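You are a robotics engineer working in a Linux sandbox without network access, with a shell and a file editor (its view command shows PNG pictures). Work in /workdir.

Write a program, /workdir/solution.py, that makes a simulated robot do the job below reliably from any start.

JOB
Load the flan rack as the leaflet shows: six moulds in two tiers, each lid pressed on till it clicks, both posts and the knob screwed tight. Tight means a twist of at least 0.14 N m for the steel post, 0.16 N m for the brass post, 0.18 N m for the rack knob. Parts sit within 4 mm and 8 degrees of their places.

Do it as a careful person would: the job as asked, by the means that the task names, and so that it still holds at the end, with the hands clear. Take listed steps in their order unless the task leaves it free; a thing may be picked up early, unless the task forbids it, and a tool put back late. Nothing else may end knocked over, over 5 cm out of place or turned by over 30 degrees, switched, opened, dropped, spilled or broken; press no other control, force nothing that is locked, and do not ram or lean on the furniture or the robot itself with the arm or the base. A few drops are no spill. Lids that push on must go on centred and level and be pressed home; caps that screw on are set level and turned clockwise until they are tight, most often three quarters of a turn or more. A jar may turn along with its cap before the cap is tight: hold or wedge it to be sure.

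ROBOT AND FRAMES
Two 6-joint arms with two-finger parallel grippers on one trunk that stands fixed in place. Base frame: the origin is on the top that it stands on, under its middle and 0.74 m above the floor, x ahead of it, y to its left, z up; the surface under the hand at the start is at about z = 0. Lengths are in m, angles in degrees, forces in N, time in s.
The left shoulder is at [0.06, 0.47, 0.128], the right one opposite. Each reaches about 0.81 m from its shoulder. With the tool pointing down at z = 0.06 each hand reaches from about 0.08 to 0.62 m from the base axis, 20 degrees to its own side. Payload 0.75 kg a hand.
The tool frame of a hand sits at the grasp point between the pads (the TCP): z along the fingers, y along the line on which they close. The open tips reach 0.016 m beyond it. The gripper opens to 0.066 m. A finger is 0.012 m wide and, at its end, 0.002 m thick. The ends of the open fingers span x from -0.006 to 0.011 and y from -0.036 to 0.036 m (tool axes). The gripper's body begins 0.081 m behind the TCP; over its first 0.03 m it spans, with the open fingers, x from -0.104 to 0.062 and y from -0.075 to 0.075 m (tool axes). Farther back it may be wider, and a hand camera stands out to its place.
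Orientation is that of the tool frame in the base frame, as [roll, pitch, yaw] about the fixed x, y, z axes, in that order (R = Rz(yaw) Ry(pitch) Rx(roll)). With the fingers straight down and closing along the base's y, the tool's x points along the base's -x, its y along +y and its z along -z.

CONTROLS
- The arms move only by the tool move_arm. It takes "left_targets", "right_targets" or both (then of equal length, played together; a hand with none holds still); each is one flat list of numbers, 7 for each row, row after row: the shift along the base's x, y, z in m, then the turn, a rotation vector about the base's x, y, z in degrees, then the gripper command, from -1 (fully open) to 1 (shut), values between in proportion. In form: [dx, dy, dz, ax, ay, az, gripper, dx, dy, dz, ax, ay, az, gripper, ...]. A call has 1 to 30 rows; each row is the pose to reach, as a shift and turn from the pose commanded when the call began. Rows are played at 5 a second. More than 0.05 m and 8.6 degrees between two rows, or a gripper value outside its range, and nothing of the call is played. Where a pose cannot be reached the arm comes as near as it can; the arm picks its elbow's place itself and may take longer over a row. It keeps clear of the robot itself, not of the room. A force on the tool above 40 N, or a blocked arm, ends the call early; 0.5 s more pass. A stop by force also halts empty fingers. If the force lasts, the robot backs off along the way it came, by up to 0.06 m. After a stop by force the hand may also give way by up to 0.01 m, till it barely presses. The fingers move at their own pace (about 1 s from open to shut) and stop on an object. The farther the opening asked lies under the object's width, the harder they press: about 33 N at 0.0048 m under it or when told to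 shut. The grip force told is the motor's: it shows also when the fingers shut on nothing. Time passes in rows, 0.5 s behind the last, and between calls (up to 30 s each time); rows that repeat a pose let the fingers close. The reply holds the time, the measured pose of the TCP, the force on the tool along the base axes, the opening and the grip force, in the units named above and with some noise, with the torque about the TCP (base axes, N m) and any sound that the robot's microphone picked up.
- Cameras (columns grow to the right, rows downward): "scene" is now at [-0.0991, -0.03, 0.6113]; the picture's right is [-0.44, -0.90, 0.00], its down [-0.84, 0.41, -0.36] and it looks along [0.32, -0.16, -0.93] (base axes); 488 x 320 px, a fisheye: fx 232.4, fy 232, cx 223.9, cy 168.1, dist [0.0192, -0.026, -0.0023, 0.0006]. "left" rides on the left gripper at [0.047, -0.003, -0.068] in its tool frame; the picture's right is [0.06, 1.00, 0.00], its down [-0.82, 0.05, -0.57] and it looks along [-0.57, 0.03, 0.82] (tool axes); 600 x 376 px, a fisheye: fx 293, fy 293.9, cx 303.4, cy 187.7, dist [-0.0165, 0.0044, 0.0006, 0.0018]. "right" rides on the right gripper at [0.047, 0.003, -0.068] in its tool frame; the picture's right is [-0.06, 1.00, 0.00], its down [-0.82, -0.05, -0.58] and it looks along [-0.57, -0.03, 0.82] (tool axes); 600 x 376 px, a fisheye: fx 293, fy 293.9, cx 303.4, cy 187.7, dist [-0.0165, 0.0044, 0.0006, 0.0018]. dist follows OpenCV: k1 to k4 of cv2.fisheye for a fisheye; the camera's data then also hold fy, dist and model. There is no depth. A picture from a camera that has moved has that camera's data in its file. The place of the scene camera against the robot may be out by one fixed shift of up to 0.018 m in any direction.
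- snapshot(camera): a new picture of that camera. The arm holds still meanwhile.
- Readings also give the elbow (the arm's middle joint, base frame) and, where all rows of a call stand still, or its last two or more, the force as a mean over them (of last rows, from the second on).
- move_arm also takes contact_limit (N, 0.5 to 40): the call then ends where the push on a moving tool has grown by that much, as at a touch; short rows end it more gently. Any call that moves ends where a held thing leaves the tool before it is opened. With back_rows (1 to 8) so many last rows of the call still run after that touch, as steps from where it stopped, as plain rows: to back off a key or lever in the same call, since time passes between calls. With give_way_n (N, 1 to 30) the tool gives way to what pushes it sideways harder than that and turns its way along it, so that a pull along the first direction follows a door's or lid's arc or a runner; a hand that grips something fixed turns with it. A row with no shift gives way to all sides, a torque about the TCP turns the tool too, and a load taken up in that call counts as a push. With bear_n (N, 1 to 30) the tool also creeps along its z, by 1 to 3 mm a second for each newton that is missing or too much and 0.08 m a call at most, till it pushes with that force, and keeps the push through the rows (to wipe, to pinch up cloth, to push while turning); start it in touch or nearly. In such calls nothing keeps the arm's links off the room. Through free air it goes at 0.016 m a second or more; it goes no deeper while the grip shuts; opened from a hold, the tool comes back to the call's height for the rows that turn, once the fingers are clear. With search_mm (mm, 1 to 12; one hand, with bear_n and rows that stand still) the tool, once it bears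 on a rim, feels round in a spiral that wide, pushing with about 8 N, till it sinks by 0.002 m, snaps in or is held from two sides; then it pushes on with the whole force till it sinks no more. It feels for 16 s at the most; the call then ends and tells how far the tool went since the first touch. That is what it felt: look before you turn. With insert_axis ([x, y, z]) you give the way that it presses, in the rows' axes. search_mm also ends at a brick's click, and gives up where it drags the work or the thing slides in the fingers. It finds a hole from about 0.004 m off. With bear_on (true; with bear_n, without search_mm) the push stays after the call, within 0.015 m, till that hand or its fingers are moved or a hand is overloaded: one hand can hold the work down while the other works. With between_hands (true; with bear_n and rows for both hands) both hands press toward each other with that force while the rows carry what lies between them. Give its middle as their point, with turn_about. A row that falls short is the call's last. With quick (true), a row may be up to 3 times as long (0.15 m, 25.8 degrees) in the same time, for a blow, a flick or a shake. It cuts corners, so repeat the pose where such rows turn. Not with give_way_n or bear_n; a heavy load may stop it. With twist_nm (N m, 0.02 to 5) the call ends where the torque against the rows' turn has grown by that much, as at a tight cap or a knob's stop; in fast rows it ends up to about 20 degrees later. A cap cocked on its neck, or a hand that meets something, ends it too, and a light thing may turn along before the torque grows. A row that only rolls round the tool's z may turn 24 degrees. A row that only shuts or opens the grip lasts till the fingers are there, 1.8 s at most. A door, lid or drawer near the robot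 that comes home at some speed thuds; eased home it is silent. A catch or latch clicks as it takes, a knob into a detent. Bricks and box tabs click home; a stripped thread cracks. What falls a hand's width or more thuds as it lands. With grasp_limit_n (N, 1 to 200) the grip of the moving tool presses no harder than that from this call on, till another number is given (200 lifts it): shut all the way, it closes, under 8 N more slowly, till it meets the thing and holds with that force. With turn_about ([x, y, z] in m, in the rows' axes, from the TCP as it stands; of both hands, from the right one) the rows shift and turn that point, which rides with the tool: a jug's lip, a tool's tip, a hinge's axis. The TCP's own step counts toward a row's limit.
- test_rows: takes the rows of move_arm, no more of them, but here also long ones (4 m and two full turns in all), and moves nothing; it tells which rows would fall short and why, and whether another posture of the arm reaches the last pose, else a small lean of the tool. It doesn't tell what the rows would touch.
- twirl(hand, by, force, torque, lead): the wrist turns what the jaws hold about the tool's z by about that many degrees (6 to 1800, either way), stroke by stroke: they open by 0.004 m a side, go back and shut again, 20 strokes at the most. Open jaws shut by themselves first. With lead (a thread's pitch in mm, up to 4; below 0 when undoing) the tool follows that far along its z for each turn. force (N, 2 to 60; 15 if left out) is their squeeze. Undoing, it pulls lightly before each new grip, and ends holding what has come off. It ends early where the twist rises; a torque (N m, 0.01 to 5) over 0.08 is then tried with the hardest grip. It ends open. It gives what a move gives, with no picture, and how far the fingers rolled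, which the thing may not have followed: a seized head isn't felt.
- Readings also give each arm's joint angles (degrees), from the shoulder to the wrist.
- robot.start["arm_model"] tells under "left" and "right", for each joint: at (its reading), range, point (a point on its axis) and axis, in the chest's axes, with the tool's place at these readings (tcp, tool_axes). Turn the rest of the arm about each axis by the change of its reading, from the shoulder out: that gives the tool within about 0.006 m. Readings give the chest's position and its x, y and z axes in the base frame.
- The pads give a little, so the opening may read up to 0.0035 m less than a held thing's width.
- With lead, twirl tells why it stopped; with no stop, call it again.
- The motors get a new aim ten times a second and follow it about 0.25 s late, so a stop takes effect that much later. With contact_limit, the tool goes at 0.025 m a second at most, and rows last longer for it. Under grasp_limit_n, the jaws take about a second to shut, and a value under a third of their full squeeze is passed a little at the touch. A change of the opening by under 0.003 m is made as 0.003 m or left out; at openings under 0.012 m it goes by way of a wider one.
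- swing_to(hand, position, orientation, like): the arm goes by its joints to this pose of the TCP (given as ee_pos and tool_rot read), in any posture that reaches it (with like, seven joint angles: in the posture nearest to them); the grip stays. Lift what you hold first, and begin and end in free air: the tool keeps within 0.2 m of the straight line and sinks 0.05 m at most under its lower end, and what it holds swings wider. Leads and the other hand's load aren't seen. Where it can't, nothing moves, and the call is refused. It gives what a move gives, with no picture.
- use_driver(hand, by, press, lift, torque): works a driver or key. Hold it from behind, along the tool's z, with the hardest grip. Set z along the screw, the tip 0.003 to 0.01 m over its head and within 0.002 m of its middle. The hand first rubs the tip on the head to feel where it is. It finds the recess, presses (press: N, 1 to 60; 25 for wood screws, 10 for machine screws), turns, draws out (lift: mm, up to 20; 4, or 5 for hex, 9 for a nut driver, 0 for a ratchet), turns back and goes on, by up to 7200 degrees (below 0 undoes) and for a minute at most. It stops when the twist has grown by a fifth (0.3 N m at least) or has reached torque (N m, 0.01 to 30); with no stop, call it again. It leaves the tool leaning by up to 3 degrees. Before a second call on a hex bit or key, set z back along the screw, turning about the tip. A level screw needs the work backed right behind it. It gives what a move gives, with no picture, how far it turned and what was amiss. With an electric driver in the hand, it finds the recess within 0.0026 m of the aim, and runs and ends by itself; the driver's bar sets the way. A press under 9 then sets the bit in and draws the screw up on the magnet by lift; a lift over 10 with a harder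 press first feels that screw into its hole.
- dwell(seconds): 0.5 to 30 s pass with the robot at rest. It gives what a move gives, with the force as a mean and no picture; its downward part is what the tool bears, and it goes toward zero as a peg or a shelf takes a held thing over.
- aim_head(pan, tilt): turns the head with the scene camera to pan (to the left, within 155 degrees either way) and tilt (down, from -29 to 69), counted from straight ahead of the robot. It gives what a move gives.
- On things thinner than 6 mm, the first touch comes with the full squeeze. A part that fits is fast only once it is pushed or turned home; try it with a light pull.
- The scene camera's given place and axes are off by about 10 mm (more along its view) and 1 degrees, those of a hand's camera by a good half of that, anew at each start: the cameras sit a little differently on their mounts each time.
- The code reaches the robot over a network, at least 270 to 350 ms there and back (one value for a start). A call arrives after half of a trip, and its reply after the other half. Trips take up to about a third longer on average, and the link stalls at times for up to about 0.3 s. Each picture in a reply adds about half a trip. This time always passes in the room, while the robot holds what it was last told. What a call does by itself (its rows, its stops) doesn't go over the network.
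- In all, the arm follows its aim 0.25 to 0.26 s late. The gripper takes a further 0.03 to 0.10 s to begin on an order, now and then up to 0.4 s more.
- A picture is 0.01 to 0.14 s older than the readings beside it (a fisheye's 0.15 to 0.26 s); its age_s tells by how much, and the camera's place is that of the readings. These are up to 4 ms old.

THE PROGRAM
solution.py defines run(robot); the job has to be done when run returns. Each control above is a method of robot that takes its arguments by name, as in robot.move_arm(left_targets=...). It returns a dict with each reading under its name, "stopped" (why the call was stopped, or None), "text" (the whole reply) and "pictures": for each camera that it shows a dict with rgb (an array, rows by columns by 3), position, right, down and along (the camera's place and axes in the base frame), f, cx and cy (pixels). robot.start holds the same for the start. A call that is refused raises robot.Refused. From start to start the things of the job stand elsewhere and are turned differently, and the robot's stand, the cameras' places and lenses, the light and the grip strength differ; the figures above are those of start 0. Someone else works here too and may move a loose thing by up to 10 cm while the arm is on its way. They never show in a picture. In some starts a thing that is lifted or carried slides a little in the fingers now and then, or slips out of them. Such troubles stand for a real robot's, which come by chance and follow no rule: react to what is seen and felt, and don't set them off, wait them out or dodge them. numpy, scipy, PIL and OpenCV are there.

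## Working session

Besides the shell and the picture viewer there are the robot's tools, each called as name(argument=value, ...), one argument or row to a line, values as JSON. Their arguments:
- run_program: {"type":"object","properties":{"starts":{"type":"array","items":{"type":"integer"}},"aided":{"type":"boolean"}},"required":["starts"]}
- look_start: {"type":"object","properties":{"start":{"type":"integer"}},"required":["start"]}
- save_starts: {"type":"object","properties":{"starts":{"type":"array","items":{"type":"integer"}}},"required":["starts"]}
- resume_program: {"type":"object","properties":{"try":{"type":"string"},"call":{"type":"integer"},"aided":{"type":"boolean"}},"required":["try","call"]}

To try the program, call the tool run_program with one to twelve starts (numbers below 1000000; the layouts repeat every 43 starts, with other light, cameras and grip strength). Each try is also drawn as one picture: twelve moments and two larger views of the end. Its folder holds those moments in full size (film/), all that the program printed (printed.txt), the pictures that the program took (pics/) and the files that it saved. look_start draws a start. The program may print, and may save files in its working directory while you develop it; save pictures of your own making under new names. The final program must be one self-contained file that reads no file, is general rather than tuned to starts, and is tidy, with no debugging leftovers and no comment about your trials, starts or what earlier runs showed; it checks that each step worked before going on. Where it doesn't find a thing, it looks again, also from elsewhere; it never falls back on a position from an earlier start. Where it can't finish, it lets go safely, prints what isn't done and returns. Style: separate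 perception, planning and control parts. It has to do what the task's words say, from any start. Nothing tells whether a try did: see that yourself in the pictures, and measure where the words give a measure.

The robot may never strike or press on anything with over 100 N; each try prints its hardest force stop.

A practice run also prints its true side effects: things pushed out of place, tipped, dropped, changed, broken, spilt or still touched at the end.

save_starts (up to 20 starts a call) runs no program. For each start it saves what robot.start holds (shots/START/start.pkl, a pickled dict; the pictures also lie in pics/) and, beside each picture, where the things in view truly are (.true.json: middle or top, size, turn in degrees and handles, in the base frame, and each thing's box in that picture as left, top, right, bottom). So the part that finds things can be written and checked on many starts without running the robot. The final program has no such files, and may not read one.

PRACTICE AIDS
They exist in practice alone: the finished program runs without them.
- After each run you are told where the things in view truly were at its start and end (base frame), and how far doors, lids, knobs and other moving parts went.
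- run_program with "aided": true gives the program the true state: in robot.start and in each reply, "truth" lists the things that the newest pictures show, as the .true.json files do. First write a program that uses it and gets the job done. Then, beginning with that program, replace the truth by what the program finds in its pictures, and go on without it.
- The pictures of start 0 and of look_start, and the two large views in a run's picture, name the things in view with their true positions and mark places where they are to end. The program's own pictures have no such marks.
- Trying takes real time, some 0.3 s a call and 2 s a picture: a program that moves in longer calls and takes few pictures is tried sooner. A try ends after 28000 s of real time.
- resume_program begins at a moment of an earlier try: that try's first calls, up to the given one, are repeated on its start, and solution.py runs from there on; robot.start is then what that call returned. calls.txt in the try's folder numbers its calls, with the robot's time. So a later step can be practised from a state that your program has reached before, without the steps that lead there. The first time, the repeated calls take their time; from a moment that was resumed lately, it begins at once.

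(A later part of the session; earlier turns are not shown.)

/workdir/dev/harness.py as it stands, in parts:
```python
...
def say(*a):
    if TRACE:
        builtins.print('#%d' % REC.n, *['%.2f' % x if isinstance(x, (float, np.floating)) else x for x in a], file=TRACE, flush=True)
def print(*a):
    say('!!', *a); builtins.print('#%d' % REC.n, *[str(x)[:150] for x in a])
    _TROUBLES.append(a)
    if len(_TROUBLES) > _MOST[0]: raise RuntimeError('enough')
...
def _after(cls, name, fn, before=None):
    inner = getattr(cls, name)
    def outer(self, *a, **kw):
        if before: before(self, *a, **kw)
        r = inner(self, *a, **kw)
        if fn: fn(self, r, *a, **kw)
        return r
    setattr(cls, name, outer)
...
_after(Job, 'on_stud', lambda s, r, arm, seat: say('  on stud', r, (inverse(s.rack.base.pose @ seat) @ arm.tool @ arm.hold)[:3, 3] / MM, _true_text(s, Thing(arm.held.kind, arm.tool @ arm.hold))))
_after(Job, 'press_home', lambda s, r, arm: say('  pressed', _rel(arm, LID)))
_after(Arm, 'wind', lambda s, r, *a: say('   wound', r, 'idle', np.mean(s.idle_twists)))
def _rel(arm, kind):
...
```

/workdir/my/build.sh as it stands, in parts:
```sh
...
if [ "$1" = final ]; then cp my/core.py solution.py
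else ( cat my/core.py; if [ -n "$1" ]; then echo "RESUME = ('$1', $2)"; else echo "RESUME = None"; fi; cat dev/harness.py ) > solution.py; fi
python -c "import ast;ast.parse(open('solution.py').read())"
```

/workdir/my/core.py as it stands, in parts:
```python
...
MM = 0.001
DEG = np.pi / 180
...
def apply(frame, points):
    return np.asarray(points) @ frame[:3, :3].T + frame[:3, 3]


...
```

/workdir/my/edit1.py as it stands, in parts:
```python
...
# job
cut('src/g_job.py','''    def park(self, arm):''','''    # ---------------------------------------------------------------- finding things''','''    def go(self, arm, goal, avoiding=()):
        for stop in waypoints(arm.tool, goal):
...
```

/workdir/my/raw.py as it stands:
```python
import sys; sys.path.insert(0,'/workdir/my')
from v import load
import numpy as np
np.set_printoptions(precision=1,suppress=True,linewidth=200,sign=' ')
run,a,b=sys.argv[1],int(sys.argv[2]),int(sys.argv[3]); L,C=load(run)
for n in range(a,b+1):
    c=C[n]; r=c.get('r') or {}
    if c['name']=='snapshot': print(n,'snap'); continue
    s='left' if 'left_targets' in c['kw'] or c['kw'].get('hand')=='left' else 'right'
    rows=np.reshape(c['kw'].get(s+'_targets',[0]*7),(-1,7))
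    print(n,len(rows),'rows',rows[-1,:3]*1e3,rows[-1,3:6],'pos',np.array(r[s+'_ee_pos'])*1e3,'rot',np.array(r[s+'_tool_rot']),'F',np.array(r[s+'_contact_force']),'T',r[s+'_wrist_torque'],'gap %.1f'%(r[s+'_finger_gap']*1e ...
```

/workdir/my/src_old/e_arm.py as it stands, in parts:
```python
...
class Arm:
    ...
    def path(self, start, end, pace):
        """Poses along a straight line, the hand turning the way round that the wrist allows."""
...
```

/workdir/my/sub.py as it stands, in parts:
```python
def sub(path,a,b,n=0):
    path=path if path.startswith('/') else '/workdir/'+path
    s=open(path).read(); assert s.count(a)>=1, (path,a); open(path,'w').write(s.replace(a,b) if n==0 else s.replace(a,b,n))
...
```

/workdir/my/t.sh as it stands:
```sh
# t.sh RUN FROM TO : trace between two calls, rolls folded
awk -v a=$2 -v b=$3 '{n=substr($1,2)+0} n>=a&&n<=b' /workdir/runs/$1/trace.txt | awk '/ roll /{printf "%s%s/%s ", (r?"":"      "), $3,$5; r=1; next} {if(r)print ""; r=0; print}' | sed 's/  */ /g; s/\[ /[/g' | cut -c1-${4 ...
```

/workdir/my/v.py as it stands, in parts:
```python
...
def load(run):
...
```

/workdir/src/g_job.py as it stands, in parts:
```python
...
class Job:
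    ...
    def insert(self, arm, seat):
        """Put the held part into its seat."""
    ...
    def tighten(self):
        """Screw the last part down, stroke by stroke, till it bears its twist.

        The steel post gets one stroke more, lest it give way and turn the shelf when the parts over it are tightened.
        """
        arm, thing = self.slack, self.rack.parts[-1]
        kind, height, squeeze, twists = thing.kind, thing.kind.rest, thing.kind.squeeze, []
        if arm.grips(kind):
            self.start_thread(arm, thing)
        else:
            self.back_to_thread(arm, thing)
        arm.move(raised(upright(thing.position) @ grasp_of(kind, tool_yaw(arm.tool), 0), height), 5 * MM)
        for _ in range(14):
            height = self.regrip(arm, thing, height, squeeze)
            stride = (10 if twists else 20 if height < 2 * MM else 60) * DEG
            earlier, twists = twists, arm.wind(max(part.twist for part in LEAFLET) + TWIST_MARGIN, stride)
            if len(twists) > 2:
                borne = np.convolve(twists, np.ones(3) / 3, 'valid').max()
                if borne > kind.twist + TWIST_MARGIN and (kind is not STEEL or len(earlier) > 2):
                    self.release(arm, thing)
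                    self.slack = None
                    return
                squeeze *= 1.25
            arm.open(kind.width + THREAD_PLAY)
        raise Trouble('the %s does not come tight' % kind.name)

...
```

```bash
cd /workdir && python - <<'E'
import sys; sys.path.insert(0,'my')
from sub import sub
sub('src/g_job.py','squeeze *= 1.25','squeeze = min(1.25 * squeeze, 50)')
sub('dev/harness.py',"say('   wound', r, 'idle'","say('   wound', np.array(r) * 100, 'idle'")
sub('dev/harness.py',"_after(Job, 'press_home'","_after(Arm, 'swivel', lambda s, r, p, a: say('  swivel', a / DEG, 'foot moved', (apply(s.tool, p) - s.__dict__.pop('_f0')) / MM), lambda s, p, a: setattr(s, '_f0', apply(s.tool, p)))\n_after(Job, 'press_home'")
E
sh my/build.sh && python my/dry.py 0 | tail -3; grep -n "wound" my/tight.py | head
```

```text
0 cpu 13 t 859 moL*0/0 moR0/0 moL0/0 moL12/40 liR0/76 liR0/76 liR0/76 stL*0/0 stR0/38 shL12/48 brR0/0 moL*0/0 moR0/1 moL0/4 moL*0/0 moR0/0 liR0/76 liR0/79 liR0/87 coR0/5 knR0/0
22:        m=re.match(r'#(\d+) +wound (.*) idle (\S+)',l)
```

run_program(
  starts=[4,10,15,17,18,19],
  aided=true,
)

```text
start 4: the program ran to its end; ended at 2053 s after 1120 calls; force stops 0; side effects: none; picture: runs/022_start4/film.png
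truly, at the start (base frame, m): flan rack base middle [0.322, -0.122, 0.013], turned -99.0 degrees; flan mould middle [0.103, 0.187, 0.021], turned 84.0 degrees; flan mould middle [0.233, 0.223, 0.027], turned 69.0 degrees; flan mould middle [0.221, 0.105, 0.027], turned -118.0 degrees; flan mould middle [0.298, 0.05, 0.027], turned -90.0 degrees; flan mould middle [0.457, 0.043, 0.027], turned -120.0 degrees; flan mould middle [0.545, 0.17, 0.021], turned 175.0 degrees; rack shelf middle [0.406, 0.232, 0.013], turned -90.0 degrees; rack cover middle [0.406, -0.472, 0.013], turned -90.0 degrees; mould lid middle [0.233, -0.53, 0.017], turned -90.0 degrees; mould lid middle [0.233, -0.44, 0.017], turned -90.0 degrees; mould lid middle [0.127, -0.298, 0.011], turned 1.0 degrees; mould lid middle [0.298, -0.29, 0.017], turned -90.0 degrees; mould lid middle [0.384, -0.29, 0.017], turned -90.0 degrees; mould lid middle [0.468, -0.29, 0.017], turned -90.0 degrees; steel post middle [0.312, 0.118, 0.052], turned -90.0 degrees
truly, at the end (base frame, m): flan rack base middle [0.322, -0.122, 0.013], turned -99.0 degrees; flan mould middle [0.267, -0.113, 0.035], turned 67.0 degrees; flan mould middle [0.357, -0.078, 0.035], turned -99.0 degrees; flan mould middle [0.267, -0.111, 0.106], turned 130.0 degrees; flan mould middle [0.339, -0.176, 0.106], turned 155.0 degrees; rack shelf middle [0.322, -0.122, 0.089], turned 139.0 degrees; rack cover middle [0.321, -0.122, 0.16], turned -42.0 degrees; mould lid middle [0.339, -0.176, 0.132], turned -2.0 degrees; mould lid middle [0.267, -0.113, 0.062], turned -7.0 degrees; mould lid middle [0.359, -0.081, 0.132], turned -83.0 degrees; mould lid middle [0.267, -0.111, 0.132], turned -63.0 degrees; rack knob middle [0.322,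 -0.122, 0.181], turned -78.0 degrees; lid tray middle [0.348, -0.41, 0.006], turned -90.0 degrees; yellow t-shirt middle [0.391, 0.468, 0.037], its own corners (two of the hem, then the upper outer ends) [[0.388, 0.472, 0.029], [0.397, 0.463, 0.006], [0.412, 0.537, 0.006], [0.402, 0.388, 0.026]], the middle of its top edge [0.453, 0.472, 0.01], 21% lying open; white wash basket middle [0.398, 0.475, 0.04], turned 0.0 degrees; mould tray middle [0.348, 0.17, 0.006], turned -90.0 degrees
#437 Trouble: the left arm was stopped: stopped in row 5 (left hand): the held thing left the tool; the commanded pose is now the measured one.
#1120 The rack is loaded.

start 10: the program ran to its end; ended at 1722 s after 1009 calls; force stops 0; side effects: none; picture: runs/022_start10/film.png
truly, at the start (base frame, m): flan rack base middle [0.291, -0.072, 0.013], turned 104.0 degrees; flan mould middle [0.233, 0.34, 0.027], turned -90.0 degrees; flan mould middle [0.123, 0.229, 0.021], turned -59.0 degrees; flan mould middle [0.233, 0.199, 0.027], turned -21.0 degrees; flan mould middle [0.298, 0.1, 0.027], turned -90.0 degrees; flan mould middle [0.384, 0.1, 0.027], turned -90.0 degrees; flan mould middle [0.468, 0.1, 0.027], turned -90.0 degrees; rack shelf middle [0.406, 0.282, 0.013], turned -90.0 degrees; rack cover middle [0.406, -0.422, 0.013], turned -90.0 degrees; mould lid middle [0.254, -0.471, 0.017], turned 93.0 degrees; mould lid middle [0.233, -0.39, 0.017], turned -90.0 degrees; mould lid middle [0.131, -0.296, 0.011], turned -8.0 degrees; mould lid middle [0.298, -0.24, 0.017], turned -90.0 degrees; mould lid middle [0.384, -0.24, 0.017], turned -90.0 degrees; mould lid middle [0.468, -0.24, 0.017], turned -90.0 degrees; steel post middle [0.312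, 0.168, 0.052], turned -90.0 degrees
truly, at the end (base frame, m): flan rack base middle [0.291, -0.072, 0.013], turned 104.0 degrees; flan mould middle [0.276, -0.127, 0.106], turned -94.0 degrees; flan mould middle [0.275, -0.126, 0.035], turned -66.0 degrees; flan mould middle [0.345, -0.059, 0.106], turned -137.0 degrees; flan mould middle [0.345, -0.059, 0.035], turned -105.0 degrees; flan mould middle [0.252, -0.033, 0.106], turned -154.0 degrees; rack shelf middle [0.291, -0.073, 0.089], turned -136.0 degrees; rack cover middle [0.291, -0.071, 0.16], turned -46.0 degrees; mould lid middle [0.345, -0.059, 0.132], turned -67.0 degrees; mould lid middle [0.275, -0.126, 0.062], turned -23.0 degrees; mould lid middle [0.276, -0.127, 0.132], turned -108.0 degrees; mould lid middle [0.251, -0.032, 0.062], turned -56.0 degrees; mould lid middle [0.252, -0.033, 0.132], turned -7.0 degrees; brass post middle [0.291, -0.072, 0.136], turned -68.0 degrees; rack knob middle [0.291, -0.072, 0.181], turned -71.0 degrees; lid tray middle [0.348, -0.36, 0.006], turned -90.0 degrees
#1009 The rack is loaded.

start 15: the program ran to its end; ended at 1828 s after 1043 calls; force stops 0; side effects: none; picture: runs/022_start15/film.png
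truly, at the start (base frame, m): flan rack base middle [0.296, -0.062, 0.013], turned -94.0 degrees; flan mould middle [0.233, 0.34, 0.027], turned -90.0 degrees; flan mould middle [0.233, 0.25, 0.027], turned -90.0 degrees; flan mould middle [0.127, 0.249, 0.021], turned -76.0 degrees; flan mould middle [0.298, 0.115, 0.027], turned -87.0 degrees; flan mould middle [0.395, 0.137, 0.027], turned -102.0 degrees; flan mould middle [0.468, 0.1, 0.027], turned -90.0 degrees; rack shelf middle [0.406, 0.282, 0.013], turned -90.0 degrees; rack cover middle [0.413, -0.424, 0.013], turned 178.0 degrees; mould lid middle [0.233, -0.48, 0.017], turned -90.0 degrees; mould lid middle [0.233, -0.39, 0.017], turned -90.0 degrees; mould lid middle [0.154, -0.241, 0.011], turned 144.0 degrees; mould lid middle [0.273, -0.243, 0.017], turned 82.0 degrees; mould lid middle [0.384, -0.24, 0.017], turned -90.0 degrees; mould lid middle [0.468, -0.24, 0.017], turned -90.0 degrees; steel post middle [0.312, 0.168, 0.052], turned -90.0 degrees
truly, at the end (base frame, m): flan rack base middle [0.299, -0.067, 0.013], turned -99.0 degrees; flan mould middle [0.319, -0.119, 0.035], turned -161.0 degrees; flan mould middle [0.335, -0.024, 0.035], turned -108.0 degrees; flan mould middle [0.244, -0.058, 0.035], turned -86.0 degrees; flan mould middle [0.335, -0.024, 0.106], turned -119.0 degrees; flan mould middle [0.317, -0.12, 0.106], turned -135.0 degrees; flan mould middle [0.244, -0.056, 0.106], turned -121.0 degrees; rack shelf middle [0.298, -0.066, 0.089], turned -101.0 degrees; rack cover middle [0.3, -0.067, 0.16], turned -130.0 degrees; mould lid middle [0.317, -0.12, 0.132], turned -12.0 degrees; mould lid middle [0.319, -0.119, 0.062], turned -50.0 degrees; mould lid middle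 [0.335, -0.024, 0.132], turned 81.0 degrees; mould lid middle [0.244, -0.058, 0.062], turned -78.0 degrees; mould lid middle [0.244, -0.056, 0.132], turned -50.0 degrees; brass post middle [0.299, -0.067, 0.136], turned -82.0 degrees; rack knob middle [0.299, -0.067, 0.181], turned -67.0 degrees
#1043 The rack is loaded.

start 17: the program ran to its end; ended at 1806 s after 1075 calls; force stops 0; side effects: none; picture: runs/022_start17/film.png
truly, at the start (base frame, m): flan rack base middle [0.315, -0.076, 0.013], turned -98.0 degrees; flan mould middle [0.233, 0.34, 0.027], turned -90.0 degrees; flan mould middle [0.149, 0.226, 0.021], turned 68.0 degrees; flan mould middle [0.233, 0.16, 0.027], turned -90.0 degrees; flan mould middle [0.298, 0.1, 0.027], turned -90.0 degrees; flan mould middle [0.384, 0.1, 0.027], turned -90.0 degrees; flan mould middle [0.461, 0.108, 0.027], turned -114.0 degrees; rack shelf middle [0.406, 0.282, 0.013], turned -90.0 degrees; rack cover middle [0.406, -0.422, 0.013], turned -90.0 degrees; mould lid middle [0.233, -0.48, 0.017], turned -90.0 degrees; mould lid middle [0.233, -0.39, 0.017], turned -90.0 degrees; mould lid middle [0.142, -0.194, 0.011], turned -89.0 degrees; mould lid middle [0.298, -0.24, 0.017], turned -90.0 degrees; mould lid middle [0.384, -0.24, 0.017], turned -90.0 degrees; mould lid middle [0.468, -0.24, 0.017], turned -90.0 degrees; steel post middle [0.312, 0.168, 0.052], turned -90.0 degrees
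truly, at the end (base frame, m): flan rack base middle [0.315, -0.077, 0.013], turned -99.0 degrees; flan mould middle [0.335, -0.129, 0.035], turned -162.0 degrees; flan mould middle [0.349, -0.034, 0.035], turned 80.0 degrees; flan mould middle [0.354, -0.037, 0.106], turned -112.0 degrees; flan mould middle [0.259, -0.069, 0.035], turned -98.0 degrees; flan mould middle [0.33, -0.13, 0.106], turned -137.0 degrees; flan mould middle [0.26, -0.062, 0.106], turned -137.0 degrees; rack shelf middle [0.315, -0.076, 0.089], turned -105.0 degrees; rack cover middle [0.315, -0.078, 0.16], turned -43.0 degrees; mould lid middle [0.335, -0.129, 0.062], turned -80.0 degrees; mould lid middle [0.33, -0.13, 0.132], turned -16.0 degrees; mould lid middle [0.259, -0.069, 0.062], turned -69.0 degrees; mould lid middle [0.26, -0.062, 0.133], turned -57.0 degrees; brass post middle [0.315, -0.077, 0.136], turned -78.0 degrees; rack knob middle [0.315, -0.077, 0.181], turned -81.0 degrees; lid tray middle [0.348, -0.36, 0.006], turned -90.0 degrees
#1075 The rack is loaded.

start 18: the program ran to its end; ended at 5 s after 3 calls; force stops 0; side effects: none; picture: runs/022_start18/film.png
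truly, at the start (base frame, m): flan rack base middle [0.269, -0.071, 0.013], turned -88.0 degrees; flan mould middle [0.233, 0.34, 0.027], turned -90.0 degrees; flan mould middle [0.12, 0.256, 0.021], turned 109.0 degrees; flan mould middle [0.251, 0.213, 0.027], turned -1.0 degrees; flan mould middle [0.254, 0.09, 0.027], turned 5.0 degrees; flan mould middle [0.38, 0.133, 0.027], turned -20.0 degrees; flan mould middle [0.468, 0.1, 0.027], turned -90.0 degrees; rack shelf middle [0.406, 0.282, 0.013], turned -90.0 degrees; rack cover middle [0.406, -0.422, 0.013], turned -90.0 degrees; mould lid middle [0.233, -0.48, 0.017], turned -90.0 degrees; mould lid middle [0.259, -0.393, 0.017], turned -30.0 degrees; mould lid middle [0.071, -0.237, 0.011], turned -30.0 degrees; mould lid middle [0.298, -0.24, 0.017], turned -90.0 degrees; mould lid middle [0.384, -0.24, 0.017], turned -90.0 degrees; mould lid middle [0.468, -0.24, 0.017], turned -90.0 degrees; steel post middle [0.312, 0.168, 0.052], turned -90.0 degrees
truly, at the end (base frame, m): flan rack base middle [0.269, -0.071, 0.013], turned -88.0 degrees; flan mould middle [0.233, 0.34, 0.027], turned -90.0 degrees; flan mould middle [0.12, 0.256, 0.021], turned 109.0 degrees; flan mould middle [0.251, 0.213, 0.027], turned -1.0 degrees; flan mould middle [0.254, 0.09, 0.027], turned 5.0 degrees; flan mould middle [0.38, 0.133, 0.027], turned -20.0 degrees; flan mould middle [0.468, 0.1, 0.027], turned -90.0 degrees; rack shelf middle [0.406, 0.282, 0.013], turned -90.0 degrees; rack cover middle [0.406, -0.422, 0.013], turned -90.0 degrees; mould lid middle [0.233, -0.48, 0.017], turned -90.0 degrees; mould lid middle [0.259, -0.393, 0.017], turned -30.0 degrees; mould lid middle [0.071, -0.237, 0.011],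 turned -30.0 degrees; mould lid middle [0.298, -0.24, 0.017], turned -90.0 degrees; mould lid middle [0.384, -0.24, 0.017], turned -90.0 degrees; mould lid middle [0.468, -0.24, 0.017], turned -90.0 degrees; steel post middle [0.312, 0.168, 0.052], turned -90.0 degrees
#3 Trouble: there is no way past the things on the table.
#3 Trouble: there is no way past the things on the table.
#3 Trouble: there is no way past the things on the table.
#3 Trouble: there is no way past the things on the table.
#3 Trouble: there is no way past the things on the table.
#3 Trouble: there is no way past the things on the table.
ve exception, another exception occurred:

Traceback (most recent call last):
  File "solution.py", line 2356, in run
    try: _job(REC)
         ~~~~^^^^^
  File "solution.py", line 2182, in run
    job.work()
    ~~~~~~~~^^
  File "solution.py", line 2266, in outer
    r = inner(self, *a, **kw)
  File "solution.py", line 2169, in work
    print('Trouble: %s.' % trouble)
    ~~~~~^^^^^^^^^^^^^^^^^^^^^^^^^^
  File "solution.py", line 2216, in print
    if len(_TROUBLES) > _MOST[0]: raise RuntimeError('enough')
                                  ^^^^^^^^^^^^^^^^^^^^^^^^^^^^
RuntimeError: enough

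start 19: the program ran to its end; ended at 1911 s after 1110 calls; force stops 1, the hardest at 40 N; side effects: none; picture: runs/022_start19/film.png
truly, at the start (base frame, m): flan rack base middle [0.287, -0.087, 0.013], turned -89.0 degrees; flan mould middle [0.248, 0.265, 0.027], turned -103.0 degrees; flan mould middle [0.159, 0.143, 0.021], turned 78.0 degrees; flan mould middle [0.233, 0.16, 0.027], turned -90.0 degrees; flan mould middle [0.298, 0.1, 0.027], turned -90.0 degrees; flan mould middle [0.392, 0.136, 0.027], turned 103.0 degrees; flan mould middle [0.468, 0.1, 0.027], turned -90.0 degrees; rack shelf middle [0.406, 0.282, 0.013], turned -90.0 degrees; rack cover middle [0.406, -0.422, 0.013], turned -90.0 degrees; mould lid middle [0.263, -0.481, 0.017], turned 19.0 degrees; mould lid middle [0.233, -0.39, 0.017], turned -90.0 degrees; mould lid middle [0.126, -0.234, 0.011], turned 46.0 degrees; mould lid middle [0.298, -0.24, 0.017], turned -90.0 degrees; mould lid middle [0.384, -0.24, 0.017], turned -90.0 degrees; mould lid middle [0.468, -0.24, 0.017], turned -90.0 degrees; steel post middle [0.312, 0.168, 0.052], turned -90.0 degrees
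truly, at the end (base frame, m): flan rack base middle [0.287, -0.087, 0.013], turned -90.0 degrees; flan mould middle [0.232, -0.089, 0.106], turned 100.0 degrees; flan mould middle [0.315, -0.039, 0.106], turned -126.0 degrees; flan mould middle [0.315, -0.135, 0.035], turned -143.0 degrees; flan mould middle [0.231, -0.088, 0.035], turned 83.0 degrees; flan mould middle [0.317, -0.135, 0.106], turned -140.0 degrees; rack shelf middle [0.288, -0.087, 0.089], turned -88.0 degrees; rack cover middle [0.288, -0.087, 0.16], turned -60.0 degrees; mould lid middle [0.315, -0.135, 0.062], turned 56.0 degrees; mould lid middle [0.231, -0.088, 0.062], turned 54.0 degrees; mould lid middle [0.232, -0.089, 0.132], turned 9.0 degrees; mould lid middle [0.317, -0.135, 0.132], turned -84.0 degrees; steel post middle [0.287, -0.087, 0.06], turned -75.0 degrees; brass post middle [0.287, -0.087, 0.136], turned -64.0 degrees; rack knob middle [0.287, -0.087, 0.181], turned -77.0 degrees; lid tray middle [0.348, -0.36, 0.006], turned -90.0 degrees
#230 Trouble: the right arm was stopped: stopped in row 2 (right hand): the force on the tool passed its limit at 40 N (the readings are from after the sto
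#1110 The rack is loaded.
```

```bash
cd /workdir && python my/raw.py 022_start18 1 3; python - <<'E'
import sys; sys.path.insert(0,'my')
from v import load
L,C=load('022_start18'); s=L[0]['r']
for k in ('left','right'): print(s[k+'_ee_pos'],s[k+'_tool_rot'],s[k+'_joint angles'])
E
grep -B12 "^<run_path>.Trouble" runs/022_start18/trace.txt | grep "in [a-z_]*$" | head; echo; sh my/t.sh 022_start19 212 236 190; python my/raw.py 022_start19 225 232; python my/tight.py 022_start17 022_start4 022_start15| grep -v "N[0-9]* *|"; grep -h swivel runs/022*/trace.txt | awk '{$1="";$2="";$4="";$5=""; printf "%s;",$0}'
```

```text
1 1 rows [ 0.  0.  0.] [ 0  0  0] pos [286.9 -11.2 209.6] rot [178.9  -0.6 179.4] F [ 0.   0.  -0.8] T [0.08, 0.06, 0.03] gap 66.0 
2 1 rows [ 0.  0.  0.] [ 0  0  0] pos [ 295.5 -337.2  295.6] rot [-179.6   -0.9 -179.9] F [ 0.9  0.1 -0.1] T [0.01, 0.11, 0.02] gap 66.0 
3 9 rows [-76.4 -32.9 -57.2] [ 0.4 -1.1 -0.2] pos [ 219.4 -370.6  241.8] rot [ 179.9    0.4 -179.9] F [ 4.9  2.3  3.9] T [-0.04, 0.13, 0.07] gap 66.0 
[0.287, -0.0115, 0.2096] [178.9, -0.6, 179.4] [64.7, 50.5, 0.0, 12.4, 0.1, 118.3, 64.2]
[0.2955, -0.3372, 0.2954] [-179.6, -0.9, -179.9] [29.3, -14.9, 0.0, 93.0, 0.1, 102.9, 29.2]
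  File "solution.py", line 1661, in overview
  File "solution.py", line 1653, in travel
  File "solution.py", line 1642, in go
  File "solution.py", line 1300, in route

#214 sight_rack rack shot 214 sup 0.73 62 d [-0.1 0.8 0.3] [-0.4 0.5 -0.9]
#214 sight lid shot 214 sup 0.76 78 d [0.1 0.7 -0.7] [-0.3 -0.4 0. ]
#214 placed true [315. -39.] z 51.0 tilt 0 yaw -58.0 r 55.6 ang -1.3 dyaw 31.0 base [287. -87.] -89.0
#214 === t 422 cpu 35 put on a lid 13
#214 choose right lid at [386. -240. 6.] lean 0 yaw 40 cost 79 spot None seat [317.3 -135.3 50.4]
#216 sight_rack rack shot 216 sup 0.52 142 d [0.6 -0.4 1. ] [0.1 -0.7 0. ]
#216 preview seat shift [-0. -0.1 0.1]
#218 sight lid shot 218 sup 0.76 76 d [0.6 1.6 0.6] [0.2 -0.1 -0. ]
#220 sight lid shot 220 sup 0.65 57 d [-0.1 -0.3 0.4] [0.2 -0.3 -0. ]
#221 settle n 0 [-0.7 0.6] z 13.92 tilt [-0.2 -0.1] elbow 104
#228 settle n 6 [-0.8 -0.5] z -0.11 tilt [-0.5 0.2] elbow 105
#230 > move_arm stops so far: 1, the hardest at 40 N | stopped in row 2 (right hand): the force on the tool passed its limit at 40 N (the readings are from after the stop); the commanded pos
#230 !! Trouble: the right arm was stopped: stopped in row 2 (right hand): the force on the tool passed its limit at 40 N (the readings are from after the stop); the commanded pose is now th
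#231 > swing_to stops so far: 1, the hardest at 40 N
#232 > move_arm stops so far: 1, the hardest at 40 N
#233 > move_arm stops so far: 1, the hardest at 40 N
#234 > move_arm stops so far: 1, the hardest at 40 N
#235 > move_arm stops so far: 1, the hardest at 40 N
225 2 rows [-0.4 -1.1 -0. ] [-0.3  0.1  0.1] pos [ 385.5 -238.    30.6] rot [-178.4   -0.6 -137.1] F [ 2.5  1.5 -1.6] T [0.14, -0.06, -0.03] gap 33.6 
226 2 rows [ 0.5  1.5  0. ] [ 0.4 -0.1 -0.2] pos [ 387.  -237.1   30.5] rot [-178.4   -0.1 -137.1] F [ 3.3  2.6 -1.2] T [-0.12, 0.08, -0.01] gap 33.6 
227 2 rows [-1.4  0.  -0.1] [ 0.   0.4 -0.2] pos [ 385.7 -237.    30.5] rot [-178.7   -0.3 -137.1] F [ 1.6  2.3 -1.1] T [0.05, -0.15, -0.06] gap 33.6 
228 2 rows [ 1.4  0.5  0.1] [ 0.1 -0.4  0.1] pos [ 385.4 -237.2   30.6] rot [-178.7   -0.4 -137.2] F [-0.7  0.6 -2. ] T [0.05, -0.13, -0.08] gap 33.6 
229 1 rows [-0.7 -0.7 -0.4] [-0.1  0.2  0.2] pos [ 385.5 -237.2   30.7] rot [-178.7   -0.3 -137.2] F [ 3.3  2.9 -0.5] T [-0.07, 0.1, -0.04] gap 33.6 
230 3 rows [ 0.  0.  0.] [ 0.  0.  0.] pos [ 386.6 -236.7   31.8] rot [-178.7    0.  -137.2] F [ 1.4  2.2  0.9] T [-0.07, 0.11, -0.02] gap 15.7 
231 1 rows [ 0.  0.  0.] [ 0  0  0] pos [ 385.9 -237.    31.9] rot [-178.8   -0.2 -137.2] F [-2.5 -2.1  0.2] T [0.04, -0.1, -0.04] gap 15.7 
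232 2 rows [ 0.  0.  0.] [ 0.  0.  0.] pos [ 385.8 -237.1   32. ] rot [-178.8   -0.3 -137.2] F [-4.5 -3.2 -1.5] T [0.03, -0.08, -0.02] gap 29.7 
022_start17
  steel N40 20/1 20/13 4/15 4/19 4/22 1/20 4/23 | steel  shelf 0 cover 0 base 0
  steel N50 10/20 4/18 4/12 4/14 4/23 1/22 1/19 | steel  shelf 0 cover 0 base 0
  brass N40 20/-2 20/10 4/18 | steel 0 shelf -1 cover 0 base 0
  brass N40 10/18 4/11 4/12 4/16 4/22 1/18 4/16 | steel -1 shelf -1 cover 0 base 0
  brass N50 10/20 4/17 4/13 4/21 4/23 1/23 | steel 0 shelf 0 cover 0 base 0
  knob  N20 20/2 20/17 4/27 1/18 4/18 4/26 1/22 | steel -4 shelf -6 cover -13 base 0
022_start4
  steel N40 20/5 20/12 4/9 4/17 4/21 4/15 4/17 4/18 | steel  shelf 0 cover 0 base 0
  steel N50 10/29 1/25 1/20 | steel  shelf 0 cover 0 base 0
  brass N40 20/2 20/15 4/19 | steel 0 shelf -1 cover 0 base 0
  brass N40 10/23 1/22 1/21 | steel -1 shelf -1 cover 0 base 0
  knob  N20 20/4 20/21 4/23 1/17 4/24 1/23 1/24 | steel -1 shelf -2 cover -11 base 0
022_start15
  steel N40 20/-4 20/13 4/12 4/18 4/25 1/19 4/20 3/27 | steel  shelf 0 cover 0 base 0
  steel N50 10/17 4/25 1/27 | steel  shelf 0 cover 0 base 0
  brass N40 20/-1 20/20 4/18 | steel 0 shelf 0 cover 0 base 0
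  brass N40 10/18 4/24 1/19 4/13 4/18 4/19 4/22 | steel 0 shelf -1 cover 0 base 0
  knob  N20 20/3 20/19 4/21 4/23 1/23 | steel -1 shelf -2 cover -10 base 0
  150.00   [ 0.5 -0.4 -0.6];  150.00   [-0.3 -0.3 -0.5];  150.00   [ 0.3 -0.8 -0.9];  150.00   [-2.4 0. -0.4];  150.00   [ 0.5 -0.3 -0.3];  150.00   [ 0.1 0.1 -0.3];  150.00   [-1.1 -1.4 -0.6];  150.00   [-0.1 -0.7 -1.6];  150.00   [ 0.1 -1.5 -0.7];  150.00   [-2.1 -2. -0.9];  150.00   [-0.3 -1.5 -0.8];  150.00   [ 0.3 -1.4 -0.7];  150.00   [-1.6 -1.1 -0.5];  150.00   [-0.4 -1.6 -1.7];  150.00   [-0. -0.4 -0.4];
```

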